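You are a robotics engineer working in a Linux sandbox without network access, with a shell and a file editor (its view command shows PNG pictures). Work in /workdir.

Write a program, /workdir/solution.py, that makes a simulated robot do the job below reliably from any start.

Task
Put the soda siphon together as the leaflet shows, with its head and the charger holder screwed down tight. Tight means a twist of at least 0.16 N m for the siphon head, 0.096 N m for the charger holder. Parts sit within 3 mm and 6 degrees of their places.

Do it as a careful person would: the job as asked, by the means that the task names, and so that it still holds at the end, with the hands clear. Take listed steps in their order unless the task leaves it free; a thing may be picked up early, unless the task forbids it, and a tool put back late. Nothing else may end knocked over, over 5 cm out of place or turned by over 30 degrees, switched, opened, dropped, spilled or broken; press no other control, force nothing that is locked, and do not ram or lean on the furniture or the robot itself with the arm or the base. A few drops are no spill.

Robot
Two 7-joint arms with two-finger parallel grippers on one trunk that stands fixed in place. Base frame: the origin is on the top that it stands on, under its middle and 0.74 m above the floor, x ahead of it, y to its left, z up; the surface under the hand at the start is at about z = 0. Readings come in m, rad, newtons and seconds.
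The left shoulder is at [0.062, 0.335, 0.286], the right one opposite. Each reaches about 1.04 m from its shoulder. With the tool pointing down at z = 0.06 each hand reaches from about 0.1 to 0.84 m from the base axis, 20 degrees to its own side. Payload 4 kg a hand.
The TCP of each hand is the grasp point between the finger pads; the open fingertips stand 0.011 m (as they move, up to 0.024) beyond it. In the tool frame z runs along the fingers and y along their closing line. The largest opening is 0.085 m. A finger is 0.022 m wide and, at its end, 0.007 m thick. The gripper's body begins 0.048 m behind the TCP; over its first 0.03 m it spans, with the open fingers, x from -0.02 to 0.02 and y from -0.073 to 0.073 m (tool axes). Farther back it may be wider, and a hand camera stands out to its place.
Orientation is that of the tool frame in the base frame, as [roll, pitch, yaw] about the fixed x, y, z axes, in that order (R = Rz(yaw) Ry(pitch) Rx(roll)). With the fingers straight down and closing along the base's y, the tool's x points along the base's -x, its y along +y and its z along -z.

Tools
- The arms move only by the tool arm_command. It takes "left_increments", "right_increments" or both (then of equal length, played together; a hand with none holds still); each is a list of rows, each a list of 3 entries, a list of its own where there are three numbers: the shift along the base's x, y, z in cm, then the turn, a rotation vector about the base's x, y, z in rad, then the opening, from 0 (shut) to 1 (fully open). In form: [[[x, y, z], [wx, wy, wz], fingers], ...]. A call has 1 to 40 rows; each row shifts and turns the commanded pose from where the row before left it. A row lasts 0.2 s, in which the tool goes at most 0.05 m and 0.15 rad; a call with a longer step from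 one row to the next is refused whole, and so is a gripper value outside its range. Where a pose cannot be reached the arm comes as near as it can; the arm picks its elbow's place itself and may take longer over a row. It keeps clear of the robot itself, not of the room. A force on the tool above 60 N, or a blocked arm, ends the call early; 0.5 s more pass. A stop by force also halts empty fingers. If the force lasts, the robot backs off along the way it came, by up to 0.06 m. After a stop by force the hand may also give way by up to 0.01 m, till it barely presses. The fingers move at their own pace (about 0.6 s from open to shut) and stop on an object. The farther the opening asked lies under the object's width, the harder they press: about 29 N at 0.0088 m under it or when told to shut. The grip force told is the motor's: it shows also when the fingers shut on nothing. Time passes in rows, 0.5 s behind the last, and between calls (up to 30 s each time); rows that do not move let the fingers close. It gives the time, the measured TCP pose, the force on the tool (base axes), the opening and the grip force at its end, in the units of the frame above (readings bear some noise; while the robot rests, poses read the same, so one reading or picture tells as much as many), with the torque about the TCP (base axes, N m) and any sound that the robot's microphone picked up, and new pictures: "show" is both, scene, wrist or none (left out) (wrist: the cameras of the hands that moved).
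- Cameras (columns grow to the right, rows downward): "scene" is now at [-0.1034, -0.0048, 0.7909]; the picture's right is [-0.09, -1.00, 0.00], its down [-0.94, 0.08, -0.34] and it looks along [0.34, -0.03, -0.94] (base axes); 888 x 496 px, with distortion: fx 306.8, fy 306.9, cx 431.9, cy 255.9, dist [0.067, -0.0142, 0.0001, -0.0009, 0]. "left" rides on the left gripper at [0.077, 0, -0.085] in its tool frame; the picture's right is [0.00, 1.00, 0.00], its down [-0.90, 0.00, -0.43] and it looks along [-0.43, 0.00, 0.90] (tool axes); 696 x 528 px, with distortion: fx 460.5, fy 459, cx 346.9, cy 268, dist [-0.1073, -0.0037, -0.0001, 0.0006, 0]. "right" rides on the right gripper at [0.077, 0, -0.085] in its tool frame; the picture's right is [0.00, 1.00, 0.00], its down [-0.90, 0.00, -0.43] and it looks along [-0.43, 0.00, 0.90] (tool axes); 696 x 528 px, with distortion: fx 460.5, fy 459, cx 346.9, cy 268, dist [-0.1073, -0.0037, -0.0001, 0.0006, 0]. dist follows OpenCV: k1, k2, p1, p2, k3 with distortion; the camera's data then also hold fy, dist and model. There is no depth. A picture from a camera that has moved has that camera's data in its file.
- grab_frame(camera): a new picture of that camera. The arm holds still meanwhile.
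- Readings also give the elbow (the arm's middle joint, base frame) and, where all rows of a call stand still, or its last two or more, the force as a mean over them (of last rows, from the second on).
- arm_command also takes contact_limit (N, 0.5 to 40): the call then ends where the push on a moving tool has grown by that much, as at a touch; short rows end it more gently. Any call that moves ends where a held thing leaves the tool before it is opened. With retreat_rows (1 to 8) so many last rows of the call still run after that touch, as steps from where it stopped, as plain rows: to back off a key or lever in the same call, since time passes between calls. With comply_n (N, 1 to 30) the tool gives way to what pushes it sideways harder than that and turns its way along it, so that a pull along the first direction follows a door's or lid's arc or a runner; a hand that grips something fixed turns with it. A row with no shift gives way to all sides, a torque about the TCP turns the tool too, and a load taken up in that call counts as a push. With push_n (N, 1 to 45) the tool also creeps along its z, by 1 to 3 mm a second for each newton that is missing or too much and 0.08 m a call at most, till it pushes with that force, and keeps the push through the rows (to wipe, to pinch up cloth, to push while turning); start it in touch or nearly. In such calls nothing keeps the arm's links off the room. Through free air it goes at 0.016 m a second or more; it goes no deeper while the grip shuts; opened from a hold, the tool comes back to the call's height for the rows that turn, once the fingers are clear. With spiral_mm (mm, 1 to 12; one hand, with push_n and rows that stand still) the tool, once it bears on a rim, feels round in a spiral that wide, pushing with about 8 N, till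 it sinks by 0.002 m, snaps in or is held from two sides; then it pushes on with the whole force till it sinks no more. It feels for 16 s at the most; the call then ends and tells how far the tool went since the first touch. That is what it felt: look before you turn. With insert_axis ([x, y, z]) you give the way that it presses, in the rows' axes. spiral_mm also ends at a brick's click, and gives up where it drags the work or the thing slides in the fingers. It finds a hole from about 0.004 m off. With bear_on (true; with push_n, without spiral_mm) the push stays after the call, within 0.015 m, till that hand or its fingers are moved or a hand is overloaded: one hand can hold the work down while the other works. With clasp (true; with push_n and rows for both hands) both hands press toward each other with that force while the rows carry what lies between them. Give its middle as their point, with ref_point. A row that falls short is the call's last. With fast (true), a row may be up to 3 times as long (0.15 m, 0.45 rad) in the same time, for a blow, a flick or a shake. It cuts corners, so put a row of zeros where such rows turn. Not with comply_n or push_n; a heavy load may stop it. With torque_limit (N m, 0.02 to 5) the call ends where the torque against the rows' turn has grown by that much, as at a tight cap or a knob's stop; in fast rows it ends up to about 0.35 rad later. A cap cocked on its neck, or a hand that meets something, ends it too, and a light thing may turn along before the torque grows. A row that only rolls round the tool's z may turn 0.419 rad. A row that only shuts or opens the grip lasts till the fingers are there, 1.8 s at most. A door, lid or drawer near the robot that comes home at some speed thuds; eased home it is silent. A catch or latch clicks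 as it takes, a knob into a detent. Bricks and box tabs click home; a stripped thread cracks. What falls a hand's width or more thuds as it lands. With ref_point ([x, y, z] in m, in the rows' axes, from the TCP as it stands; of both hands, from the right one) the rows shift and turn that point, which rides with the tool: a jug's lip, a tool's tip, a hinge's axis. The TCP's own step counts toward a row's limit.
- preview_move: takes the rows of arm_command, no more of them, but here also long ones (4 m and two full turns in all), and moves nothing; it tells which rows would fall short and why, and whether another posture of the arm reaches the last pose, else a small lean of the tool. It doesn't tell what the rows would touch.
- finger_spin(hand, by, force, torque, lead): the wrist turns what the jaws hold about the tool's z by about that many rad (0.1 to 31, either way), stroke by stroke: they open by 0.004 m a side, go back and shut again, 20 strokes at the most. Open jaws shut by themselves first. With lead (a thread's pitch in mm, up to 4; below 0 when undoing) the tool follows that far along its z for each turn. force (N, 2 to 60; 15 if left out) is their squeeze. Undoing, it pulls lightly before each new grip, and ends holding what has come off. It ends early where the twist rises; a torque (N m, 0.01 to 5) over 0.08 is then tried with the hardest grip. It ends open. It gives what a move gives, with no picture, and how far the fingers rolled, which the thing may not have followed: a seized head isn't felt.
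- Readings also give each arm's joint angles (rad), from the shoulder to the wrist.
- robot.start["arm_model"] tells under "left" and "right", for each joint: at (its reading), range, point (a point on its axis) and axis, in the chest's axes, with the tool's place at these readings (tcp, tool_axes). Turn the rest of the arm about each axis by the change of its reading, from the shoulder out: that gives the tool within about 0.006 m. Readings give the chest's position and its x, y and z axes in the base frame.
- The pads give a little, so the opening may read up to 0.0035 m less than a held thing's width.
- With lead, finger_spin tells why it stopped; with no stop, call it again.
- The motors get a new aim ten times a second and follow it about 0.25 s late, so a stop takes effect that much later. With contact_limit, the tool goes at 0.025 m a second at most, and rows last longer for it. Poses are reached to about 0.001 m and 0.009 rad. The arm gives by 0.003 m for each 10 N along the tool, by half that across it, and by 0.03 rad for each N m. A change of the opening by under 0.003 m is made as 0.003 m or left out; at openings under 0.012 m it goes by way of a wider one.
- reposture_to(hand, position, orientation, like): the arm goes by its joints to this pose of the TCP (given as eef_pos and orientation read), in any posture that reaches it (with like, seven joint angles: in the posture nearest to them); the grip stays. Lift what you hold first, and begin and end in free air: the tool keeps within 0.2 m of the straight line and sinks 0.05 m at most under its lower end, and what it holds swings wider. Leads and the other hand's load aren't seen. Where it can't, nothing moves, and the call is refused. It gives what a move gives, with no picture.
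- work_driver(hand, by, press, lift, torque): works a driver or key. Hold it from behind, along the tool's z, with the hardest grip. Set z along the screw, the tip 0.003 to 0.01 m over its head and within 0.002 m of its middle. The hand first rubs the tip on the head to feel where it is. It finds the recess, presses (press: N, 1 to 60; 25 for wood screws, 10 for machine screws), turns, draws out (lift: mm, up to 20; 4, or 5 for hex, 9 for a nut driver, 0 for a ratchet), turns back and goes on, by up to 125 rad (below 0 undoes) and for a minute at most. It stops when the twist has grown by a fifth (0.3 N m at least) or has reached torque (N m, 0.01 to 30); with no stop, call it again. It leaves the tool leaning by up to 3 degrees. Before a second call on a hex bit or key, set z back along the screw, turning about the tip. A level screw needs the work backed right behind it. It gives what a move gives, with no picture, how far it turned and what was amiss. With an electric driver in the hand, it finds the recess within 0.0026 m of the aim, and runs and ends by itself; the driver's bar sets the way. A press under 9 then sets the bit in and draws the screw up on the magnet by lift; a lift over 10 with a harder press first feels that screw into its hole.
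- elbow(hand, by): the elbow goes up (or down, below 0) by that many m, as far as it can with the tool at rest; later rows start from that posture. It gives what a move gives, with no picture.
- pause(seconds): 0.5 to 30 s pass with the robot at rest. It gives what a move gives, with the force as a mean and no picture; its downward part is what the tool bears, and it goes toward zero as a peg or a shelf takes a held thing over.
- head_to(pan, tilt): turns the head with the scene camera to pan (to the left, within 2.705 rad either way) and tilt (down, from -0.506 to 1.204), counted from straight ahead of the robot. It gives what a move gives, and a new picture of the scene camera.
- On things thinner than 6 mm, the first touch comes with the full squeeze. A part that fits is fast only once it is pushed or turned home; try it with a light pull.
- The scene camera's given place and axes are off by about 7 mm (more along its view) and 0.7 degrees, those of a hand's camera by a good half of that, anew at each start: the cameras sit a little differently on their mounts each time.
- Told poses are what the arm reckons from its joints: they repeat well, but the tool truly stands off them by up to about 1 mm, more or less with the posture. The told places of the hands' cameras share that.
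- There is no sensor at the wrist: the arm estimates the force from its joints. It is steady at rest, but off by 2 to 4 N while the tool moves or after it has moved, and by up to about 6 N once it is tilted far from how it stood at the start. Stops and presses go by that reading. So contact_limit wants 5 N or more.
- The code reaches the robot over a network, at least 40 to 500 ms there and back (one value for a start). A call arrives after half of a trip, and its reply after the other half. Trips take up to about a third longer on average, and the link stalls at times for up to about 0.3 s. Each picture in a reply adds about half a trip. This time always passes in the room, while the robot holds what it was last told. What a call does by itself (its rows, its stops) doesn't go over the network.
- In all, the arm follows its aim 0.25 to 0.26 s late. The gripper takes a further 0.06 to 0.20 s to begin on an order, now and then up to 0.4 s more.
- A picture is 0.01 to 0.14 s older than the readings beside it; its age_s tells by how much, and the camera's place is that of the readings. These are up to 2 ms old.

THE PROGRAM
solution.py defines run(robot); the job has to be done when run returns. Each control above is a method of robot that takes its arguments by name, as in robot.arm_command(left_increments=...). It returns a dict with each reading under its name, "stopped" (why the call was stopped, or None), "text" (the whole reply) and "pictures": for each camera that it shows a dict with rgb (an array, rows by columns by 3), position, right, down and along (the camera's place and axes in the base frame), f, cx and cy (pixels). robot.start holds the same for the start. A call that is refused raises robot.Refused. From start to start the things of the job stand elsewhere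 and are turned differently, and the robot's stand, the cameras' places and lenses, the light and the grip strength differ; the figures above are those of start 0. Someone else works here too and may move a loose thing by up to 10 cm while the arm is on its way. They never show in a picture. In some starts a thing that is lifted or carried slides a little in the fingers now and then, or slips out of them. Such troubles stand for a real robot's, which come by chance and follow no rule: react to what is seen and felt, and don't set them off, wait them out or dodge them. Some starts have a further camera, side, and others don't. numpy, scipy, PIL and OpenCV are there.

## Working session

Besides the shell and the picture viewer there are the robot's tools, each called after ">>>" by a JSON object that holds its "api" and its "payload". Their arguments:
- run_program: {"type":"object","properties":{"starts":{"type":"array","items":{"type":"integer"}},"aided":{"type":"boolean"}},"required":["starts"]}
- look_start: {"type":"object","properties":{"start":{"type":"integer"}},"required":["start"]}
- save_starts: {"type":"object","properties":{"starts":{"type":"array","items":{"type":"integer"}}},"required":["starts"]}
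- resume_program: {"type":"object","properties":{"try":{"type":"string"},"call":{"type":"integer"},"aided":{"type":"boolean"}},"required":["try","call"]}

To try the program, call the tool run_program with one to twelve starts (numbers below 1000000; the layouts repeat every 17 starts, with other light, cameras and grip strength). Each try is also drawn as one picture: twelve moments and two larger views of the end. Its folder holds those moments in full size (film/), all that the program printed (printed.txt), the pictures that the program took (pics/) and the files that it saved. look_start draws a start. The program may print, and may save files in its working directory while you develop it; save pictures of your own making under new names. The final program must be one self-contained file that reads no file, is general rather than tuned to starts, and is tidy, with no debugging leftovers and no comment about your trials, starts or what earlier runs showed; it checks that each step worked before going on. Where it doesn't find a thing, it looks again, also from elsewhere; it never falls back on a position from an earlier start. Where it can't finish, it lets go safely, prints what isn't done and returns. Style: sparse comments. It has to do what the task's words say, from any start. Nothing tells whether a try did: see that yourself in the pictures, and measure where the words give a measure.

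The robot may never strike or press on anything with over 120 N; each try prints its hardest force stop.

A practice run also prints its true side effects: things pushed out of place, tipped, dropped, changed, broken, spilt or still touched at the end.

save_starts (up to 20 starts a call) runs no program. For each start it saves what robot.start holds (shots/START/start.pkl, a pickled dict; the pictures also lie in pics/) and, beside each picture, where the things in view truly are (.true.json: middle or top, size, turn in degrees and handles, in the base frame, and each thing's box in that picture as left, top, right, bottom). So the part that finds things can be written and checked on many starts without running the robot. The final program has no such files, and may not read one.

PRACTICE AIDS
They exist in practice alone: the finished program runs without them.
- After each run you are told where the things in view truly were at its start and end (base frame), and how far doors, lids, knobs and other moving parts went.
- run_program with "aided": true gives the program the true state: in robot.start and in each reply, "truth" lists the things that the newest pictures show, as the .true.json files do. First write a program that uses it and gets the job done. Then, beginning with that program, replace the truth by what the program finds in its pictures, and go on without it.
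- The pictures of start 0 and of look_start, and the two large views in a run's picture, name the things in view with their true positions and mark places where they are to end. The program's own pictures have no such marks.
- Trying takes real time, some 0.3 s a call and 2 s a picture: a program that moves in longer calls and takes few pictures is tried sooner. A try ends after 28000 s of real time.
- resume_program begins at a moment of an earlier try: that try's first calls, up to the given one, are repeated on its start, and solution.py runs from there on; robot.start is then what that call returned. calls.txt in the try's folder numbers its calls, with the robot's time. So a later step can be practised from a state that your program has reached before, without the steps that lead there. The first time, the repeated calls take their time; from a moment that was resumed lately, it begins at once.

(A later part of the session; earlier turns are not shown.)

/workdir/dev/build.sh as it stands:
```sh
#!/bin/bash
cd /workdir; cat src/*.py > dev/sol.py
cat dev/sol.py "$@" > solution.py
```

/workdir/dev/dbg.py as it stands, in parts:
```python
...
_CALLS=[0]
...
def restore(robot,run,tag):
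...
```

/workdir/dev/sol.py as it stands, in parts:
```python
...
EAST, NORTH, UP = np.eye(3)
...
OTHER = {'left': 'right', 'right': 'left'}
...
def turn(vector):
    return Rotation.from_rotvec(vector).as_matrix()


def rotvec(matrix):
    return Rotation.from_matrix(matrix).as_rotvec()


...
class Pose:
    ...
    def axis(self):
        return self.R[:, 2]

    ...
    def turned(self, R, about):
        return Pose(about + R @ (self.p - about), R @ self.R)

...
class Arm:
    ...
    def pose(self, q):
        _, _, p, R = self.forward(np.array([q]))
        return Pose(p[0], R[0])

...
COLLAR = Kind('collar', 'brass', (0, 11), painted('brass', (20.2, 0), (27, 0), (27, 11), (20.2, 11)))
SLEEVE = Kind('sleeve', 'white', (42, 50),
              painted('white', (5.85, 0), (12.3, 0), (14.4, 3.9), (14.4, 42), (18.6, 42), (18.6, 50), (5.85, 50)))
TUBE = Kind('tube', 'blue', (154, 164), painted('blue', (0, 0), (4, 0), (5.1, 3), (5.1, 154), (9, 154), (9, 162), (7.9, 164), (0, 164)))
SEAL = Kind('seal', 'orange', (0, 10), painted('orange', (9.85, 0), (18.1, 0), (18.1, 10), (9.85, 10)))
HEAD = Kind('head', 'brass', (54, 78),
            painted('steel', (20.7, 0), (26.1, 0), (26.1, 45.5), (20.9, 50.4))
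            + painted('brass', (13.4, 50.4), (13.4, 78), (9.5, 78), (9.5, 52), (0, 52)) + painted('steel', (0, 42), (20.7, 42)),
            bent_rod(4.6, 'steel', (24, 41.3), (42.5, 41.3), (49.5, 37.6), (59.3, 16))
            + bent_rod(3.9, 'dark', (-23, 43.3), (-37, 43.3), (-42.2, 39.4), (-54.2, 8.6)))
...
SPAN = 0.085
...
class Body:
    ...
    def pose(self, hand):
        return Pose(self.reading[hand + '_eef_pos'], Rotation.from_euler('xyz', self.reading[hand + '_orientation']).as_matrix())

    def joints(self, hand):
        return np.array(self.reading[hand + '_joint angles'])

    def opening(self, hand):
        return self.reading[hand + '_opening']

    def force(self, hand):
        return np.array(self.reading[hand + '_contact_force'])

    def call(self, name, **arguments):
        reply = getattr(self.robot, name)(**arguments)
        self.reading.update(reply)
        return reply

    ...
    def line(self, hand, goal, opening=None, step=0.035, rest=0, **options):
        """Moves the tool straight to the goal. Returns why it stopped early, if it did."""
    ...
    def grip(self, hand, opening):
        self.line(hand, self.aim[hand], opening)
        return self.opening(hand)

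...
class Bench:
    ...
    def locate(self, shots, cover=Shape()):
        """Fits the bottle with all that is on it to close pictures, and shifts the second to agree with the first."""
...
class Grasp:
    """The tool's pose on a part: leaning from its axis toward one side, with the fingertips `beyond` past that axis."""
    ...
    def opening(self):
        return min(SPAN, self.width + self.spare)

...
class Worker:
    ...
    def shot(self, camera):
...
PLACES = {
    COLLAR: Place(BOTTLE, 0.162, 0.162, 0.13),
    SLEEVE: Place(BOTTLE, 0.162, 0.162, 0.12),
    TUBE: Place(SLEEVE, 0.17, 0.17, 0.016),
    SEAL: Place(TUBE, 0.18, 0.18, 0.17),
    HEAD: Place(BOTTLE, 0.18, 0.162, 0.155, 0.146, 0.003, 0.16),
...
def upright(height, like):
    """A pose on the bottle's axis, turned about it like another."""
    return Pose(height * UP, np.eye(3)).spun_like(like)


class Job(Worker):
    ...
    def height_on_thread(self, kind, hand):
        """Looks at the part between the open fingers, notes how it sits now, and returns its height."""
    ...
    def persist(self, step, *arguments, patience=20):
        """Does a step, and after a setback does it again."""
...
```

```bash
cd /workdir; cat > dev/x5.py <<'E'

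def run(robot):
    job=restore(robot,'023_start104','seal'); b=job.body
    for k in (COLLAR,SLEEVE,TUBE,SEAL): job.bench.mounted[k]=upright(PLACES[k].rest,job.bench.mounted[k])
    def run_down(kind,h):
        o=OTHER[h]
        def br(tag): print(tag,'M',np.array(b.reading[h+'_moment']),'F',b.force(h),'other M',np.array(b.reading[o+'_moment']),'F',b.force(o),'w',b.opening(h),b.reading[h+'_finger_force'],b.reading[o+'_finger_force'],'p',b.pose(h).p*1000,'yaw',round(b.reading[h+'_orientation'][2],3),b.reading.get('sound'))
        def tr():
            r=robot.grab_frame(camera=h); _CALLS[0]+=1
            print('     ',[(t['name'][7:],t['centre'],t['yaw'],t['tilt']) for t in r.get('truth',[]) if t['name'] in('siphon head','siphon bottle')])
        def spin(**k):
            r=b.call('finger_spin',hand=h,**k); b.aim[h]=b.pose(h); b.asked[h]=b.opening(h); print(k,r['stopped'],r.get('fingers rolled'),r.get('strokes')); br('  after'); tr()
            return r
        br('start'); tr()
        for i in range(5):
            r=spin(by=6.283,force=25,torque=0.2,lead=3)
            if r['stopped']: break
        print(r['text'])
        for tq in (0.2,0.2,0.24,0.24,0.28,0.28,0.32,0.32):
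            spin(by=1.0,force=25,torque=tq,lead=3)
        b.grip(h,0.0); b.line(h,b.aim[h],rest=4); br('shut')
        a0=b.aim[h]
        for i in range(8):
            g=b.aim[h]; g=g.turned(turn(0.01*g.axis),g.p); b.line(h,g,rest=3); br(f'roll {i}')
        for i in range(4):
            g=b.aim[h]; g=g.turned(turn(0.1*g.axis),g.p); b.line(h,g,rest=3); br(f'ROLL {i}')
        b.grip(h,0.04); br('open'); tr(); b.line(h,a0)
        for tq in (0.2,0.24,0.28,0.32):
            spin(by=1.0,force=60,torque=tq)
        print(' '*1500)
        raise SystemExit
    job.run_down=run_down
    try: job.persist(job.fit_part,HEAD)
    except SystemExit: pass
E
dev/build.sh dev/dbg.py dev/x5.py; python3 -c "import solution"
```

```text
(no output)
```

>>> {"api": "resume_program", "payload": {"try": "023_start104", "call": 229, "aided": true}}

```text
start 104: the program ran to its end; ended at 763 s after 107 calls; force stops 0; side effects: none; picture: runs/025_start104/film.png
truly, at the start (base frame, m): siphon bottle middle [0.126, -0.187, 0.081], turned 178.0 degrees; neck collar middle [0.288, 0.066, 0.015], turned -130.0 degrees; level sleeve middle [0.303, 0.28, 0.034], turned 80.0 degrees; riser tube middle [0.337, 0.182, 0.091], turned -90.0 degrees; rubber seal middle [0.188, 0.141, 0.011], turned -150.0 degrees; soda charger middle [0.312, -0.388, 0.042], turned -143.0 degrees; siphon head middle [0.293, -0.297, 0.034], turned 23.0 degrees; charger holder middle [0.165, -0.087, 0.018], turned -108.0 degrees; green work board middle [0.357, -0.078, 0.035], turned -90.0 degrees; siphon leaflet middle [0.633, -0.433, 0.133], turned -92.0 degrees
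truly, at the end (base frame, m): siphon bottle middle [0.374, -0.074, 0.09], turned 175.0 degrees; neck collar middle [0.374, -0.074, 0.145], turned -134.0 degrees; soda charger middle [0.312, -0.388, 0.042], turned -143.0 degrees; siphon head middle [0.372, -0.072, 0.194], turned 135.0 degrees; charger holder middle [0.165, -0.087, 0.018], turned -108.0 degrees; green work board middle [0.357, -0.078, 0.035], turned -90.0 degrees
]
{'by': 1.0, 'force': 60, 'torque': 0.24} the twist at the wrist rose to the torque asked for 0.017 2
  after M [ 0.25  0.37 -0.18] F [ 2.2 -1.4  0.3] other M [-0.12 -0.01  0.01] F [-2.1 -0.1  0.7] w 0.0403 0.1 19.7 p [374.3 -74.7 231.6] yaw -2.175 None
      [('bottle', [0.374, -0.074, 0.09], 175.0, 0), ('head', [0.372, -0.072, 0.194], 135.0, 0)]
{'by': 1.0, 'force': 60, 'torque': 0.28} the twist at the wrist rose to the torque asked for 0.524 2
  after M [0.19 0.48 0.  ] F [ 3.2 -1.2 -1.5] other M [-0.46 -0.09  0.02] F [-1.7 -1.3  0.2] w 0.0409 0.1 19.8 p [374.4 -74.2 231.9] yaw -2.129 None
      [('bottle', [0.374, -0.074, 0.09], 175.0, 0), ('head', [0.372, -0.072, 0.194], 135.0, 0)]
{'by': 1.0, 'force': 60, 'torque': 0.32} None 0.995 1
  after M [ 0.21  0.4  -0.09] F [ 2.3 -0.5  0.8] other M [-0.34  0.06 -0.03] F [-2.  -0.4  0. ] w 0.0409 0.1 20.3 p [374.  -74.6 232.1] yaw -3.128 None
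      [('bottle', [0.374, -0.074, 0.09], 175.0, 0), ('head', [0.372, -0.072, 0.194], 135.0, 0)]
```

```bash
cd /workdir; sed -n '/^start M/,$p' runs/025_start104/printed.txt | cut -c1-220
```

```text
start M [ 0.33  0.07 -0.01] F [ 1.1 -1.5  0.2] other M [-0.08  0.02  0.44] F [-2.5 -2.4  4.8] w 0.0468 0.0 21.7 p [372.9 -77.8 242.4] yaw -0.56 None
      [('bottle', [0.373, -0.078, 0.09], 179.0, 0), ('head', [0.37, -0.076, 0.203], 139.0, 0)]
{'by': 6.283, 'force': 25, 'torque': 0.2, 'lead': 3} None 6.283 4
  after M [ 0.07  0.28 -0.07] F [ 2.5 -0.5 -1.3] other M [-0.15 -0.08  0.21] F [-1.8 -3.3  1.6] w 0.0412 0.1 20.4 p [372.8 -77.3 239.1] yaw -0.56 None
      [('bottle', [0.373, -0.077, 0.09], 177.0, 0), ('head', [0.371, -0.075, 0.2], 136.0, 0)]
{'by': 6.283, 'force': 25, 'torque': 0.2, 'lead': 3} None 6.283 4
  after M [ 0.13 -0.04 -0.03] F [-0.5 -0.7 -1.6] other M [ 0.03  0.07 -0.11] F [-1.5 -3.6  2.1] w 0.0409 0.0 20.3 p [373.1 -76.2 235.8] yaw -0.557 None
      [('bottle', [0.374, -0.076, 0.09], 175.0, 0), ('head', [0.371, -0.074, 0.197], 133.0, 0)]
{'by': 6.283, 'force': 25, 'torque': 0.2, 'lead': 3} the twist at the wrist rose to the torque asked for 5.672 5
  after M [ 0.15  0.49 -0.05] F [ 3.9 -0.7 -1.3] other M [-0.08 -0.04  0.33] F [-2.8 -1.6  4.3] w 0.0409 0.0 20.0 p [374.  -75.1 232.4] yaw 0.642 None
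      [('bottle', [0.374, -0.075, 0.09], 175.0, 0), ('head', [0.371, -0.073, 0.194], 141.0, 0)]
clock: 572.0
left_eef_pos: [0.3761, -0.0682, 0.1028]
left_orientation: [-3.122, 1.398, 1.243]
left_contact_force: [-2.8, -1.6, 4.3]
left_mean force: [-2.57, -1.39, 4.24]
left_moment: [-0.08, -0.04, 0.33]
left_opening: 0.058
left_finger_force: 20.0
left_joint angles: [0.218, 1.133, -0.056, 1.838, -1.428, 1.368, -0.183]
left_elbow: [0.4329, 0.2531, 0.465]
right_eef_pos: [0.374, -0.0751, 0.2324]
right_orientation: [-3.138, -0.004, 0.642]
right_contact_force: [3.9, -0.7, -1.3]
right_mean force: [3.83, -0.7, -1.34]
right_moment: [0.15, 0.49, -0.05]
right_opening: 0.0409
right_finger_force: 0.0
right_joint angles: [0.463, 0.318, -0.283, 1.744, 0.096, 1.089, -0.133]
right_elbow: [0.1791, -0.2769, 0.686]
chest position: [-0.0002, -0.0002, 0.2856]
chest axes: [[1.0, 0.0, 0.0], [0.0, 1.0, 0.0], [0.0, 0.0, 1.0]]
head pan, tilt: [-0.325, 1.201]
fingers rolled: 5.672
strokes: 5
stopped: the twist at the wrist rose to the torque asked for
{'by': 1.0, 'force': 25, 'torque': 0.2, 'lead': 3} the twist at the wrist rose to the torque asked for 0.035 2
  after M [0.37 0.25 0.  ] F [ 1.6 -2.  -0.9] other M [-0.06 -0.01 -0.16] F [-1.6 -1.7  4.4] w 0.0409 0.1 20.3 p [374.1 -75.2 232.2] yaw 0.569 None
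      [('bottle', [0.374, -0.075, 0.09], 175.0, 0), ('head', [0.372, -0.073, 0.194], 137.0, 0)]
{'by': 1.0, 'force': 25, 'torque': 0.2, 'lead': 3} the twist at the wrist rose to the torque asked for 0.017 2
  after M [ 0.33  0.58 -0.13] F [ 2.2 -1.8 -0.5] other M [-0.18 -0.08  0.13] F [-1.9 -1.6  4.7] w 0.0409 0.0 19.8 p [374.  -75.1 232.2] yaw 0.519 None
      [('bottle', [0.374, -0.075, 0.09], 175.0, 0), ('head', [0.372, -0.072, 0.194], 135.0, 0)]
{'by': 1.0, 'force': 25, 'torque': 0.24, 'lead': 3} the twist at the wrist rose to the torque asked for 0.017 2
  after M [ 0.43  0.21 -0.09] F [ 0.9 -1.6 -1. ] other M [-0.04 -0.12  0.27] F [-2.6 -1.2  4.5] w 0.0409 0.1 20.2 p [373.7 -75.1 232.1] yaw 0.485 None
      [('bottle', [0.374, -0.074, 0.09], 175.0, 0), ('head', [0.372, -0.072, 0.194], 135.0, 0)]
{'by': 1.0, 'force': 25, 'torque': 0.24, 'lead': 3} the twist at the wrist rose to the torque asked for 0.506 2
  after M [ 0.36  0.46 -0.09] F [ 1.9 -1.8  1.4] other M [ 0.04  0.05 -0.01] F [-2.1 -0.7  4.9] w 0.0403 0.0 19.4 p [373.8 -74.7 232. ] yaw -0.079 None
      [('bottle', [0.374, -0.074, 0.09], 175.0, 0), ('head', [0.372, -0.072, 0.194], 135.0, 0)]
{'by': 1.0, 'force': 25, 'torque': 0.28, 'lead': 3} None 0.995 1
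  after M [ 0.43  0.6  -0.03] F [ 4.6 -2.6 -0.6] other M [ 0.02  0.07 -0.21] F [-1.6 -0.5  5.3] w 0.0409 0.1 19.5 p [374.1 -74.  232.3] yaw -1.08 None
      [('bottle', [0.374, -0.075, 0.09], 175.0, 0), ('head', [0.372, -0.072, 0.194], 135.0, 0)]
{'by': 1.0, 'force': 25, 'torque': 0.28, 'lead': 3} None 0.995 1
  after M [ 0.2   0.48 -0.2 ] F [ 2.6 -1.2 -1.6] other M [-0.14 -0.11 -0.25] F [-0.9 -1.6  5.2] w 0.0409 0.0 20.0 p [374.4 -75.  232.1] yaw -2.082 None
      [('bottle', [0.374, -0.075, 0.09], 175.0, 0), ('head', [0.372, -0.072, 0.194], 135.0, 0)]
{'by': 1.0, 'force': 25, 'torque': 0.32, 'lead': 3} None 0.995 2
  after M [0.29 0.35 0.08] F [ 2.7 -1.3  0. ] other M [-0.13 -0.17  0.19] F [-1.8 -1.3  4.7] w 0.0409 0.0 19.8 p [373.6 -74.7 232.1] yaw -3.124 None
      [('bottle', [0.375, -0.075, 0.09], 175.0, 0), ('head', [0.372, -0.072, 0.194], 135.0, 0)]
{'by': 1.0, 'force': 25, 'torque': 0.32, 'lead': 3} None 0.995 2
  after M [0.31 0.3  0.03] F [ 2.2 -2.   0.6] other M [-0.25  0.11 -0.09] F [-1.1 -1.2  1.4] w 0.0409 0.0 20.1 p [373.5 -74.4 231.8] yaw -3.14 None
      [('bottle', [0.374, -0.074, 0.09], 175.0, 0), ('head', [0.372, -0.072, 0.194], 135.0, 0)]
shut M [0.33 0.36 0.01] F [ 2.6 -2.2  0.6] other M [-0.31 -0.09  0.27] F [-2.  -1.6  1.2] w 0.0259 25.1 19.1 p [373.6 -74.5 231.8] yaw -3.14 None
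roll 0 M [0.4  0.27 0.15] F [ 2.2 -2.5  0.8] other M [-0.48 -0.13 -0.01] F [-1.  -1.9  1.1] w 0.0259 25.2 19.8 p [373.6 -74.4 231.8] yaw 3.138 None
roll 1 M [0.25 0.2  0.25] F [ 2.  -2.3  1.6] other M [-0.25  0.06 -0.25] F [-0.6 -1.6  1.3] w 0.0259 24.5 19.9 p [373.6 -74.4 231.8] yaw 3.131 None
roll 2 M [0.24 0.09 0.31] F [ 0.8 -1.8  1.4] other M [-0.23  0.09 -0.24] F [-0.7 -1.7  1.1] w 0.0259 24.9 19.9 p [373.5 -74.4 231.8] yaw 3.119 None
roll 3 M [0.35 0.16 0.34] F [ 0.9 -2.2  0.9] other M [-0.45 -0.12  0.05] F [-0.8 -2.   1.2] w 0.0259 25.3 19.6 p [373.5 -74.3 231.8] yaw 3.11 None
roll 4 M [0.08 0.09 0.28] F [ 0.5 -0.2  0.6] other M [-0.28  0.1   0.09] F [-1.2 -1.6  1.2] w 0.0265 25.5 20.0 p [373.5 -74.3 231.8] yaw 3.1 None
roll 5 M [0.25 0.08 0.31] F [ 1.2 -1.6  0.2] other M [-0.41 -0.19 -0.26] F [-0.3 -1.8  1.2] w 0.0265 24.6 19.6 p [373.5 -74.3 231.8] yaw 3.089 None
roll 6 M [0.18 0.25 0.27] F [ 1.8 -1.3  0.6] other M [-0.26  0.07 -0.33] F [-0.3 -1.6  1.3] w 0.0265 24.6 19.7 p [373.5 -74.3 231.8] yaw 3.08 None
roll 7 M [0.36 0.36 0.26] F [ 2.1 -2.   0.9] other M [-0.23  0.2  -0.12] F [-0.6 -1.6  1.3] w 0.0265 25.3 19.8 p [373.5 -74.3 231.8] yaw 3.07 None
ROLL 0 M [0.23 0.46 0.19] F [ 2.7 -0.1 -1.2] other M [-0.35 -0.19 -0.06] F [-0.8 -2.   1.2] w 0.0268 24.8 20.2 p [373.3 -74.3 232. ] yaw 2.97 None
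ROLL 1 M [0.11 0.57 0.07] F [2.  0.5 0.2] other M [-0.28 -0.1   0.03] F [-1.1 -1.8  1.2] w 0.0268 24.8 19.8 p [373.1 -74.3 232.2] yaw 2.869 None
ROLL 2 M [ 0.16  0.44 -0.11] F [ 1.4 -0.6  0.2] other M [-0.18 -0.2  -0.05] F [-1.7 -1.6  1.1] w 0.0268 24.7 20.0 p [373.3 -74.3 232.4] yaw 2.765 None
ROLL 3 M [ 0.35  0.4  -0.18] F [2.1 0.4 2.3] other M [-0.2  -0.15  0.16] F [-1.8 -2.6  0.7] w 0.0265 25.0 19.5 p [373.5 -75.1 232.7] yaw 2.671 None
open M [ 0.27  0.62 -0.1 ] F [ 3.1 -1.3 -0.9] other M [-0.34 -0.14  0.15] F [-2.7 -0.9  0.6] w 0.04 0.1 19.7 p [373.2 -76.  231.4] yaw 2.671 None
      [('bottle', [0.374, -0.074, 0.09], 175.0, 0), ('head', [0.372, -0.072, 0.194], 135.0, 0)]
{'by': 1.0, 'force': 60, 'torque': 0.2} the twist at the wrist rose to the torque asked for 0.035 2
  after M [ 0.19  0.38 -0.16] F [ 2.7 -1.  -0.2] other M [-0.23 -0.02  0.4 ] F [-2.6 -1.3  0.3] w 0.0409 0.1 19.9 p [374.  -74.9 231.6] yaw -2.114 None
      [('bottle', [0.374, -0.075, 0.09], 175.0, 0), ('head', [0.372, -0.072, 0.194], 135.0, 0)]
{'by': 1.0, 'force': 60, 'torque': 0.24} the twist at the wrist rose to the torque asked for 0.017 2
  after M [ 0.25  0.37 -0.18] F [ 2.2 -1.4  0.3] other M [-0.12 -0.01  0.01] F [-2.1 -0.1  0.7] w 0.0403 0.1 19.7 p [374.3 -74.7 231.6] yaw -2.175 None
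      [('bottle', [0.374, -0.074, 0.09], 175.0, 0), ('head', [0.372, -0.072, 0.194], 135.0, 0)]
{'by': 1.0, 'force': 60, 'torque': 0.28} the twist at the wrist rose to the torque asked for 0.524 2
  after M [0.19 0.48 0.  ] F [ 3.2 -1.2 -1.5] other M [-0.46 -0.09  0.02] F [-1.7 -1.3  0.2] w 0.0409 0.1 19.8 p [374.4 -74.2 231.9] yaw -2.129 None
      [('bottle', [0.374, -0.074, 0.09], 175.0, 0), ('head', [0.372, -0.072, 0.194], 135.0, 0)]
{'by': 1.0, 'force': 60, 'torque': 0.32} None 0.995 1
  after M [ 0.21  0.4  -0.09] F [ 2.3 -0.5  0.8] other M [-0.34  0.06 -0.03] F [-2.  -0.4  0. ] w 0.0409 0.1 20.3 p [374.  -74.6 232.1] yaw -3.128 None
      [('bottle', [0.374, -0.074, 0.09], 175.0, 0), ('head', [0.372, -0.072, 0.194], 135.0, 0)]
                                                                                                                                                                                                                            
```

```bash
cd /workdir; cat > dev/x5.py <<'E'

def run(robot):
    job=restore(robot,'023_start104','seal'); b=job.body; bench=job.bench
    for k in (COLLAR,SLEEVE,TUBE,SEAL): job.bench.mounted[k]=upright(PLACES[k].rest,job.bench.mounted[k])
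    def run_down(kind,h):
        o=OTHER[h]
        def br(tag): print(tag,'Mz',b.reading[h+'_moment'][2],'F',b.force(h),'oMz',b.reading[o+'_moment'][2],'w',b.opening(h),b.reading[h+'_finger_force'],'yaw',round(b.reading[h+'_orientation'][2],3),'lag',round(1000*rotvec(b.aim[h].R@b.pose(h).R.T)[2],1),'q7',b.joints(h)[6],b.reading.get('sound'),tr())
        def tr():
            r=robot.grab_frame(camera=h); _CALLS[0]+=1
            return [(t['name'][7:],t['centre'],t['yaw']) for t in r.get('truth',[]) if t['name'] in('siphon head','siphon bottle')]
        def spin(**k):
            r=b.call('finger_spin',hand=h,**k); b.aim[h]=b.pose(h); b.asked[h]=b.opening(h); print(k,r['stopped'],r.get('fingers rolled'),r.get('strokes')); br('  after')
            return r
        br('start')
        for i in range(5):
            r=spin(by=6.283,force=25,torque=0.2,lead=3)
            if r['stopped']: break
        b.grip(h,0.075)
        for i in range(4):
            g=b.aim[h]; g=g.turned(turn(0.01*g.axis),g.p); b.line(h,g,rest=3); br(f'free {i}')
        bench.locate([job.shot(h)])
        job.height_on_thread(kind,h)
        head=bench.pose(HEAD)
        ons=[head@Grasp(HEAD,side,0,0,0.022,(0.024,0.045)).tool for side in (0,np.pi)]
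        rolls=[rotvec(on.R@b.aim[h].R.T)@b.aim[h].axis for on in ons]
        print(rolls,b.arm[h].limit[6],b.joints(h)[6], b.arm[h].axis[6])
        on=ons[int(np.argmin(np.abs(rolls)))]
        b.line(h,Pose(on.p*[1,1,0]+b.aim[h].p*UP,on.R)); br('rolled')
        print(b.line(h,on,step=0.004,contact_limit=8)); br('down')
        b.grip(h,0.04); b.line(h,b.aim[h],rest=4); br('shut')
        for i in range(24):
            g=b.aim[h]; g=g.turned(turn(0.01*g.axis),g.p); b.line(h,g,rest=2); br(f'roll {i}')
            if abs(b.reading[h+'_moment'][2])>0.75: break
        b.grip(h,0.075); br('open')
        for tq in (0.3,0.4,0.5):
            b.grip(h,0.04); b.line(h,b.aim[h],rest=2); br('shut')
            g=b.aim[h]; g=g.turned(turn(0.4*g.axis),g.p); shift=rotvec(g.R@b.aim[h].R.T)
            r=b.call('arm_command',**{h+'_increments':[[[0,0,0],list(shift/20),0.04/SPAN]]*20},torque_limit=tq); b.aim[h]=b.pose(h); print(r['stopped']); br(f'limit {tq}')
            b.grip(h,0.075); br('open')
        print(' '*1500)
        raise SystemExit
    job.run_down=run_down
    try: job.persist(job.fit_part,HEAD)
    except SystemExit: pass
E
dev/build.sh dev/dbg.py dev/x5.py; python3 -c "import solution"
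```

```text
(no output)
```

>>> {"api": "resume_program", "payload": {"try": "023_start104", "call": 229, "aided": true}}

```text
start 104: the program ran to its end; ended at 653 s after 156 calls; force stops 0; side effects: none; picture: runs/026_start104/film.png
truly, at the start (base frame, m): siphon bottle middle [0.126, -0.187, 0.081], turned 178.0 degrees; neck collar middle [0.288, 0.066, 0.015], turned -130.0 degrees; level sleeve middle [0.303, 0.28, 0.034], turned 80.0 degrees; riser tube middle [0.337, 0.182, 0.091], turned -90.0 degrees; rubber seal middle [0.188, 0.141, 0.011], turned -150.0 degrees; soda charger middle [0.312, -0.388, 0.042], turned -143.0 degrees; siphon head middle [0.293, -0.297, 0.034], turned 23.0 degrees; charger holder middle [0.165, -0.087, 0.018], turned -108.0 degrees; green work board middle [0.357, -0.078, 0.035], turned -90.0 degrees; siphon leaflet middle [0.633, -0.433, 0.133], turned -92.0 degrees
truly, at the end (base frame, m): siphon bottle middle [0.374, -0.076, 0.09], turned 171.0 degrees; neck collar middle [0.374, -0.076, 0.145], turned -134.0 degrees; soda charger middle [0.312, -0.388, 0.042], turned -143.0 degrees; siphon head middle [0.372, -0.074, 0.194], turned 141.0 degrees; charger holder middle [0.165, -0.087, 0.018], turned -108.0 degrees; green work board middle [0.357, -0.078, 0.035], turned -90.0 degrees
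ed one
limit 0.4 Mz -0.32 F [ 2.8 -0.1  1. ] oMz 0.09 w 0.0511 24.4 yaw -0.906 lag 0.0 q7 -1.58 None [('bottle', [0.375, -0.076, 0.09], 172.0), ('head', [0.372, -0.074, 0.194], 142.0)]
open Mz -0.02 F [ 2.6 -1.   1.3] oMz 0.23 w 0.0752 0.1 yaw -0.895 lag -11.0 q7 -1.569 None [('bottle', [0.375, -0.076, 0.09], 172.0), ('head', [0.372, -0.074, 0.194], 142.0)]
shut Mz 0.05 F [ 3.9 -0.9  1.8] oMz 0.25 w 0.0511 24.4 yaw -0.895 lag -11.0 q7 -1.569 None [('bottle', [0.375, -0.076, 0.09], 172.0), ('head', [0.372, -0.074, 0.194], 142.0)]
stopped in row 3 (right hand): the torque grew by the amount asked; the commanded pose is now the measured one
limit 0.5 Mz -0.26 F [ 1.4 -1.   0.7] oMz 0.31 w 0.0511 25.3 yaw -0.92 lag 0.0 q7 -1.593 None [('bottle', [0.374, -0.076, 0.09], 171.0), ('head', [0.372, -0.074, 0.194], 141.0)]
open Mz -0.15 F [ 1.5 -1.2  0.3] oMz -0.02 w 0.0752 0.1 yaw -0.918 lag -2.0 q7 -1.593 None [('bottle', [0.374, -0.076, 0.09], 171.0), ('head', [0.372, -0.074, 0.194], 141.0)]
```

```bash
cd /workdir; sed -n '/^start M/,$p' runs/026_start104/printed.txt | cut -c1-200
```

```text
start Mz 0.11 F [ 1.8 -3.   0.1] oMz 0.19 w 0.0468 0.0 yaw -0.541 lag 3.8 q7 -1.225 None [('bottle', [0.373, -0.078, 0.09], 179.0), ('head', [0.37, -0.077, 0.203], 149.0)]
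{'by': 6.283, 'force': 25, 'torque': 0.2, 'lead': 3} None 6.283 4
  after Mz -0.08 F [ 3.7 -4.2  0.3] oMz 0.09 w 0.0416 0.1 yaw -0.539 lag 0.0 q7 -1.23 None [('bottle', [0.374, -0.078, 0.09], 177.0), ('head', [0.371, -0.076, 0.2], 148.0)]
{'by': 6.283, 'force': 25, 'torque': 0.2, 'lead': 3} None 6.283 4
  after Mz -0.04 F [ 1.  -0.7  1.9] oMz 0.37 w 0.0416 0.1 yaw -0.543 lag 0.0 q7 -1.234 None [('bottle', [0.374, -0.077, 0.09], 176.0), ('head', [0.371, -0.075, 0.197], 146.0)]
{'by': 6.283, 'force': 25, 'torque': 0.2, 'lead': 3} None 6.283 4
  after Mz 0.0 F [ 0.4 -1.3  0.1] oMz 0.23 w 0.0412 0.0 yaw -0.546 lag 0.0 q7 -1.244 None [('bottle', [0.374, -0.077, 0.09], 175.0), ('head', [0.371, -0.076, 0.194], 159.0)]
{'by': 6.283, 'force': 25, 'torque': 0.2, 'lead': 3} the twist at the wrist rose to the torque asked for 0.035 2
  after Mz -0.09 F [ 2.2 -1.3 -0.3] oMz 0.05 w 0.0409 0.0 yaw -0.773 lag 0.0 q7 -1.456 None [('bottle', [0.374, -0.077, 0.09], 175.0), ('head', [0.371, -0.075, 0.194], 149.0)]
free 0 Mz -0.11 F [ 3.2 -1.8  0.5] oMz -0.14 w 0.0749 0.1 yaw -0.782 lag -1.0 q7 -1.464 None [('bottle', [0.374, -0.077, 0.09], 175.0), ('head', [0.372, -0.075, 0.194], 149.0)]
free 1 Mz -0.15 F [ 2.3 -0.8  0.4] oMz 0.16 w 0.0749 0.1 yaw -0.791 lag -2.0 q7 -1.473 None [('bottle', [0.374, -0.077, 0.09], 175.0), ('head', [0.372, -0.075, 0.194], 149.0)]
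free 2 Mz -0.13 F [ 2.8 -0.9  0.5] oMz -0.12 w 0.0749 0.1 yaw -0.799 lag -4.0 q7 -1.48 None [('bottle', [0.374, -0.076, 0.09], 175.0), ('head', [0.372, -0.075, 0.194], 149.0)]
free 3 Mz -0.07 F [ 3.5 -0.7  0.7] oMz 0.13 w 0.0749 0.1 yaw -0.808 lag -5.0 q7 -1.489 None [('bottle', [0.374, -0.076, 0.09], 174.0), ('head', [0.372, -0.075, 0.194], 149.0)]
    inspect head [  0.    0.1 144.4] tilt 0.2 spin 165 sup 0.57
[np.float64(2.7147088835325803), np.float64(-0.42688059143856844)] [-3.054  3.054] -1.489 [-0. -0. -1.]
rolled Mz -0.03 F [ 0.5 -1.4  0. ] oMz 0.17 w 0.0749 0.1 yaw -0.384 lag -2.1 q7 -1.094 None [('bottle', [0.374, -0.076, 0.09], 174.0), ('head', [0.372, -0.075, 0.194], 149.0)]
None
down Mz 0.12 F [ 2.1 -1.2  1.4] oMz -0.1 w 0.0749 0.0 yaw -0.386 lag -0.1 q7 -1.103 None [('bottle', [0.375, -0.076, 0.09], 174.0), ('head', [0.372, -0.075, 0.194], 149.0)]
shut Mz 0.1 F [ 1.2 -1.   0.8] oMz -0.11 w 0.0511 24.8 yaw -0.386 lag -0.1 q7 -1.101 None [('bottle', [0.375, -0.076, 0.09], 174.0), ('head', [0.372, -0.075, 0.194], 149.0)]
roll 0 Mz 0.27 F [ 1.3 -1.2  1.1] oMz 0.12 w 0.0511 24.2 yaw -0.389 lag -7.1 q7 -1.105 None [('bottle', [0.375, -0.076, 0.09], 174.0), ('head', [0.372, -0.074, 0.194], 149.0)]
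roll 1 Mz 0.34 F [ 1.2 -1.4  1.1] oMz 0.08 w 0.0511 24.6 yaw -0.4 lag -6.1 q7 -1.115 None [('bottle', [0.375, -0.076, 0.09], 174.0), ('head', [0.372, -0.074, 0.194], 148.0)]
roll 2 Mz 0.4 F [ 1.7 -0.8  1.6] oMz -0.16 w 0.0511 24.8 yaw -0.412 lag -4.1 q7 -1.126 None [('bottle', [0.375, -0.076, 0.09], 174.0), ('head', [0.372, -0.074, 0.194], 147.0)]
roll 3 Mz 0.34 F [ 1.4 -0.8  1.7] oMz -0.3 w 0.0511 24.9 yaw -0.415 lag -11.1 q7 -1.127 None [('bottle', [0.375, -0.076, 0.09], 174.0), ('head', [0.372, -0.074, 0.194], 147.0)]
roll 4 Mz 0.32 F [ 1.7 -1.4  1.8] oMz -0.3 w 0.0511 24.5 yaw -0.426 lag -10.1 q7 -1.138 None [('bottle', [0.375, -0.076, 0.09], 173.0), ('head', [0.372, -0.074, 0.194], 146.0)]
roll 5 Mz 0.3 F [ 2.4 -0.7  1.3] oMz -0.3 w 0.0511 25.0 yaw -0.436 lag -10.1 q7 -1.147 None [('bottle', [0.375, -0.076, 0.09], 173.0), ('head', [0.372, -0.074, 0.194], 146.0)]
roll 6 Mz 0.24 F [ 1.9 -0.1  1.4] oMz 0.03 w 0.0511 25.1 yaw -0.447 lag -9.1 q7 -1.157 None [('bottle', [0.375, -0.076, 0.09], 173.0), ('head', [0.372, -0.074, 0.194], 145.0)]
roll 7 Mz 0.28 F [2.7 0.  1.4] oMz -0.18 w 0.0511 25.0 yaw -0.457 lag -9.1 q7 -1.166 None [('bottle', [0.375, -0.076, 0.09], 173.0), ('head', [0.372, -0.074, 0.194], 145.0)]
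roll 8 Mz 0.26 F [ 1.9 -0.1  0.9] oMz -0.32 w 0.0511 24.9 yaw -0.468 lag -8.1 q7 -1.176 None [('bottle', [0.375, -0.076, 0.09], 173.0), ('head', [0.372, -0.074, 0.194], 144.0)]
roll 9 Mz 0.23 F [ 1.7 -0.4  1.9] oMz -0.21 w 0.0511 24.9 yaw -0.476 lag -10.1 q7 -1.185 None [('bottle', [0.375, -0.076, 0.09], 173.0), ('head', [0.372, -0.074, 0.194], 144.0)]
roll 10 Mz 0.35 F [ 2.6 -1.   1.8] oMz -0.18 w 0.0511 24.6 yaw -0.487 lag -9.1 q7 -1.194 None [('bottle', [0.375, -0.076, 0.09], 173.0), ('head', [0.372, -0.074, 0.194], 143.0)]
roll 11 Mz 0.48 F [ 2.2 -0.8  1.8] oMz -0.1 w 0.0511 25.0 yaw -0.492 lag -14.1 q7 -1.199 None [('bottle', [0.374, -0.076, 0.09], 173.0), ('head', [0.372, -0.074, 0.194], 143.0)]
roll 12 Mz 0.58 F [ 2.5 -0.8  1.5] oMz -0.48 w 0.0511 25.3 yaw -0.497 lag -19.1 q7 -1.204 None [('bottle', [0.374, -0.076, 0.09], 173.0), ('head', [0.372, -0.074, 0.194], 143.0)]
roll 13 Mz 0.45 F [2.7 0.  0.4] oMz -0.23 w 0.0511 24.9 yaw -0.511 lag -15.1 q7 -1.216 None [('bottle', [0.374, -0.076, 0.09], 172.0), ('head', [0.372, -0.074, 0.194], 142.0)]
roll 14 Mz 0.48 F [2.8 0.2 0.3] oMz -0.3 w 0.0517 24.5 yaw -0.518 lag -18.1 q7 -1.222 None [('bottle', [0.374, -0.076, 0.09], 172.0), ('head', [0.372, -0.074, 0.194], 142.0)]
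roll 15 Mz 0.46 F [3.6 0.1 0.3] oMz -0.26 w 0.0517 24.8 yaw -0.532 lag -14.1 q7 -1.236 None [('bottle', [0.375, -0.076, 0.09], 172.0), ('head', [0.372, -0.074, 0.194], 142.0)]
roll 16 Mz 0.43 F [ 2.8 -0.1  0.2] oMz -0.45 w 0.0517 24.8 yaw -0.539 lag -17.1 q7 -1.243 None [('bottle', [0.375, -0.076, 0.09], 172.0), ('head', [0.372, -0.074, 0.194], 142.0)]
roll 17 Mz 0.44 F [2.8 0.  1. ] oMz -0.54 w 0.0517 25.5 yaw -0.555 lag -11.1 q7 -1.257 None [('bottle', [0.375, -0.076, 0.09], 172.0), ('head', [0.372, -0.074, 0.194], 142.0)]
roll 18 Mz 0.45 F [ 3.  -0.3  1.4] oMz -0.54 w 0.0517 25.0 yaw -0.562 lag -14.1 q7 -1.264 None [('bottle', [0.375, -0.076, 0.09], 172.0), ('head', [0.372, -0.074, 0.194], 142.0)]
roll 19 Mz 0.42 F [1.4 1.  0.7] oMz -0.28 w 0.0517 24.9 yaw -0.573 lag -13.1 q7 -1.271 None [('bottle', [0.375, -0.076, 0.09], 172.0), ('head', [0.372, -0.074, 0.194], 142.0)]
roll 20 Mz 0.35 F [ 1.3 -0.5  0.6] oMz -0.39 w 0.0517 24.9 yaw -0.583 lag -13.1 q7 -1.281 None [('bottle', [0.375, -0.076, 0.09], 172.0), ('head', [0.372, -0.074, 0.194], 142.0)]
roll 21 Mz 0.33 F [ 2.5 -0.4  0.7] oMz -0.33 w 0.052 25.0 yaw -0.595 lag -11.1 q7 -1.293 None [('bottle', [0.375, -0.076, 0.09], 172.0), ('head', [0.372, -0.074, 0.194], 142.0)]
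roll 22 Mz 0.31 F [ 1.3 -0.4 -0.6] oMz -0.3 w 0.052 25.0 yaw -0.604 lag -12.1 q7 -1.299 None [('bottle', [0.375, -0.076, 0.09], 172.0), ('head', [0.372, -0.074, 0.194], 142.0)]
roll 23 Mz 0.28 F [ 0.8 -1.1 -0.4] oMz -0.35 w 0.052 25.0 yaw -0.611 lag -15.1 q7 -1.307 None [('bottle', [0.375, -0.076, 0.09], 172.0), ('head', [0.372, -0.074, 0.194], 142.0)]
open Mz -0.03 F [ 2.3  0.4 -0.3] oMz -0.33 w 0.0756 0.2 yaw -0.621 lag -5.1 q7 -1.314 None [('bottle', [0.375, -0.076, 0.09], 173.0), ('head', [0.372, -0.074, 0.194], 143.0)]
shut Mz 0.09 F [ 4.1  1.9 -0.2] oMz -0.12 w 0.052 25.2 yaw -0.62 lag -6.1 q7 -1.312 None [('bottle', [0.375, -0.076, 0.09], 173.0), ('head', [0.372, -0.074, 0.194], 143.0)]
stopped in row 15 (right hand): the torque grew by the amount asked; the commanded pose is now the measured one
limit 0.3 Mz -0.02 F [3.3 0.8 1. ] oMz -0.23 w 0.0511 24.3 yaw -0.883 lag 0.0 q7 -1.557 None [('bottle', [0.375, -0.076, 0.09], 173.0), ('head', [0.372, -0.074, 0.194], 143.0)]
open Mz 0.0 F [3.7 0.1 0.7] oMz 0.18 w 0.0756 0.1 yaw -0.881 lag -2.0 q7 -1.557 None [('bottle', [0.375, -0.076, 0.09], 173.0), ('head', [0.372, -0.074, 0.194], 143.0)]
shut Mz -0.12 F [4.  0.4 1.4] oMz 0.28 w 0.0511 24.9 yaw -0.881 lag -2.0 q7 -1.555 None [('bottle', [0.375, -0.076, 0.09], 173.0), ('head', [0.372, -0.074, 0.194], 143.0)]
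stopped in row 4 (right hand): the torque grew by the amount asked; the commanded pose is now the measured one
limit 0.4 Mz -0.32 F [ 2.8 -0.1  1. ] oMz 0.09 w 0.0511 24.4 yaw -0.906 lag 0.0 q7 -1.58 None [('bottle', [0.375, -0.076, 0.09], 172.0), ('head', [0.372, -0.074, 0.194], 142.0)]
open Mz -0.02 F [ 2.6 -1.   1.3] oMz 0.23 w 0.0752 0.1 yaw -0.895 lag -11.0 q7 -1.569 None [('bottle', [0.375, -0.076, 0.09], 172.0), ('head', [0.372, -0.074, 0.194], 142.0)]
shut Mz 0.05 F [ 3.9 -0.9  1.8] oMz 0.25 w 0.0511 24.4 yaw -0.895 lag -11.0 q7 -1.569 None [('bottle', [0.375, -0.076, 0.09], 172.0), ('head', [0.372, -0.074, 0.194], 142.0)]
stopped in row 3 (right hand): the torque grew by the amount asked; the commanded pose is now the measured one
limit 0.5 Mz -0.26 F [ 1.4 -1.   0.7] oMz 0.31 w 0.0511 25.3 yaw -0.92 lag 0.0 q7 -1.593 None [('bottle', [0.374, -0.076, 0.09], 171.0), ('head', [0.372, -0.074, 0.194], 141.0)]
open Mz -0.15 F [ 1.5 -1.2  0.3] oMz -0.02 w 0.0752 0.1 yaw -0.918 lag -2.0 q7 -1.593 None [('bottle', [0.374, -0.076, 0.09], 171.0), ('head', [0.372, -0.074, 0.194], 141.0)]
                                                                                                                                                                                                        
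```

```bash
cd /workdir; for d in runs/02[13]_start*; do echo -n "$(basename $d) "; grep -E "^   held (head|holder|collar)" $d/printed.txt | awk '{printf "%s ", $NF}'; echo; done; grep -nE "spot|SETBACK|reach|DUMP|held" runs/023_start113/printed.txt | cut -c1-200 | head -70
```

```text
021_start100 
021_start101 
021_start102 
021_start103 
021_start104 
021_start105 
021_start106 
021_start107 
021_start108 
021_start109 
021_start110 
021_start111 
023_start101 25.4 26.8 26.7 
023_start102 24.5 30.1 27.8 27.4 26.2 
023_start104 19.5 21.5 21.3 21.7 21.6 
023_start105 25.7 28.4 28.2 28.8 27.2 27.5 25.0 
023_start106 41.4 41.9 34.7 
023_start108 22.9 18.6 23.0 19.4 18.4 18.4 21.8 
023_start111 29.7 27.7 30.1 29.6 27.0 27.2 
023_start112 29.6 25.3 29.4 
023_start113 26.2 26.6 23.2 
023_start114 19.9 22.3 21.4 21.1 20.5 
023_start115 34.3 28.5 28.2 
023_start116 41.2 36.3 34.5 
1:   spot [('bottle', [0.113, -0.061, 0.08], 1.0), ('collar', [0.174, 0.265, 0.009], 0.98), ('sleeve', [0.294, 0.425, 0.033], 1.0), ('tube', [0.337, 0.333, 0.09], 1.0), ('seal', [0.229, 0.052, 0.012],
2:  reach bottle right lean 0.0 beyond 0.0 spare 0.02 cost 0.6 t 51.6
3:   held bottle sup 0.67 moved 0.9 lean 0.1 w 0.0389 23.0
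4:   held bottle sup 0.61 moved 0.2 lean 0.1 w 0.0389 22.7
5:  reach collar left lean 45.0 beyond 0.0078 spare 0.02 cost 2.6 t 112.2
6:   held collar sup 0.77 moved 1.6 lean 45.2 w 0.0531 26.2
16:DUMP collar 174.6 calls 95
17:  reach sleeve left lean 12.0 beyond 0.0023 spare 0.02 cost 1.5 t 174.6
18:   held sleeve sup 0.62 moved 2.0 lean 12.3 w 0.0357 26.0
28:DUMP sleeve 239.9 calls 135
29:  reach tube left lean 0.0 beyond 0.0 spare 0.02 cost 0.5 t 239.9
30:   held tube sup 0.82 moved 2.0 lean -0.2 w 0.0181 23.2
41:DUMP tube 305.9 calls 176
42:SETBACK Setback the seal is out of reach t 305.9 calls 176 ['pick']
43:   spot [('seal', [0.229, 0.052, 0.009], 1.0)]
44:SETBACK Setback the seal is out of reach t 322.5 calls 182 ['pick']
45:   spot [('seal', [0.229, 0.053, 0.014], 1.0)]
46:  reach seal left lean 0.0 beyond 0.0 spare 0.02 cost 0.9 t 326.3
47:SETBACK Setback no room at the seal t 334.7 calls 190 ['pick', 'g', 'reach']
48:SETBACK Setback the seal is out of reach t 334.7 calls 190 ['pick']
49:   spot [('seal', [0.229, 0.053, 0.014], 1.0)]
50:  reach seal left lean 0.0 beyond 0.0 spare 0.02 cost 0.9 t 342.5
51:SETBACK Setback no room at the seal t 351.0 calls 199 ['pick', 'g', 'reach']
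52:SETBACK Setback the seal is out of reach t 351.0 calls 199 ['pick']
53:   spot [('seal', [0.229, 0.052, 0.014], 1.0)]
54:  reach seal left lean 0.0 beyond 0.0 spare 0.02 cost 0.9 t 358.3
55:SETBACK Setback no room at the seal t 366.6 calls 208 ['pick', 'g', 'reach']
56:SETBACK Setback the seal is out of reach t 366.6 calls 208 ['pick']
57:   spot [('seal', [0.229, 0.052, 0.014], 1.0)]
58:  reach seal left lean 0.0 beyond 0.0 spare 0.02 cost 1.0 t 374.0
59:SETBACK Setback no room at the seal t 383.9 calls 217 ['pick', 'g', 'reach']
60:SETBACK Setback the seal is out of reach t 383.9 calls 217 ['pick']
61:   spot [('seal', [0.229, 0.052, 0.014], 1.0)]
62:  reach seal left lean 0.0 beyond 0.0 spare 0.02 cost 0.9 t 390.9
63:SETBACK Setback no room at the seal t 399.4 calls 226 ['pick', 'g', 'reach']
64:SETBACK Setback the seal is out of reach t 399.4 calls 226 ['pick']
65:   spot [('seal', [0.229, 0.052, 0.014], 1.0)]
66:  reach seal left lean 0.0 beyond 0.0 spare 0.02 cost 0.9 t 407.1
67:SETBACK Setback no room at the seal t 414.7 calls 235 ['pick', 'g', 'reach']
68:SETBACK Setback the seal is out of reach t 414.7 calls 235 ['pick']
69:   spot [('seal', [0.228, 0.052, 0.014], 1.0)]
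70:  reach seal left lean 0.0 beyond 0.0 spare 0.02 cost 1.0 t 421.6
71:SETBACK Setback no room at the seal t 429.3 calls 244 ['pick', 'g', 'reach']
72:SETBACK Setback the seal is out of reach t 429.3 calls 244 ['pick']
73:   spot [('seal', [0.229, 0.053, 0.014], 1.0)]
74:  reach seal left lean 0.0 beyond 0.0 spare 0.02 cost 0.9 t 436.8
75:SETBACK Setback no room at the seal t 442.3 calls 251 ['pick', 'g', 'reach']
76:SETBACK Setback the seal is out of reach t 442.3 calls 251 ['pick']
77:   spot [('seal', [0.228, 0.053, 0.014], 1.0)]
78:  reach seal right lean 0.0 beyond 0.0 spare 0.02 cost 1.1 t 447.8
79:   held seal sup 0.63 moved 1.6 lean -2.4 w 0.0328 5.4
89:DUMP seal 504.7 calls 291
90:  reach head left lean 60.0 beyond 0.0095 spare 0.02 cost 4.1 t 504.7
91:   held head sup 0.64 moved 1.5 lean 60.7 w 0.026 26.6
102:  reach bottle right lean 80.0 beyond 0.008 spare 0.025 cost 9.7 t 585.4
103:  reach head left lean 0.0 beyond 0 spare 0.02 cost 0.9 t 606.4
117:DUMP head 778.2 calls 370
118:  reach charger left lean 0.0 beyond 0.0 spare 0.02 cost 0.8 t 778.2
119:   held charger sup 0.69 moved 2.0 lean 0.3 w 0.0172 19.5
129:DUMP charger 839.2 calls 409
130:  reach holder left lean 60.0 beyond 0.0043 spare 0.02 cost 4.8 t 839.2
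131:   held holder sup 0.77 moved 1.8 lean 59.7 w 0.0353 23.2
141:  reach bottle left lean 80.0 beyond 0.008 spare 0.025 cost 9.7 t 921.8
142:  reach holder right lean 0.0 beyond 0 spare 0.02 cost 0.5 t 940.3
158:DUMP holder 1133.6 calls 494
```

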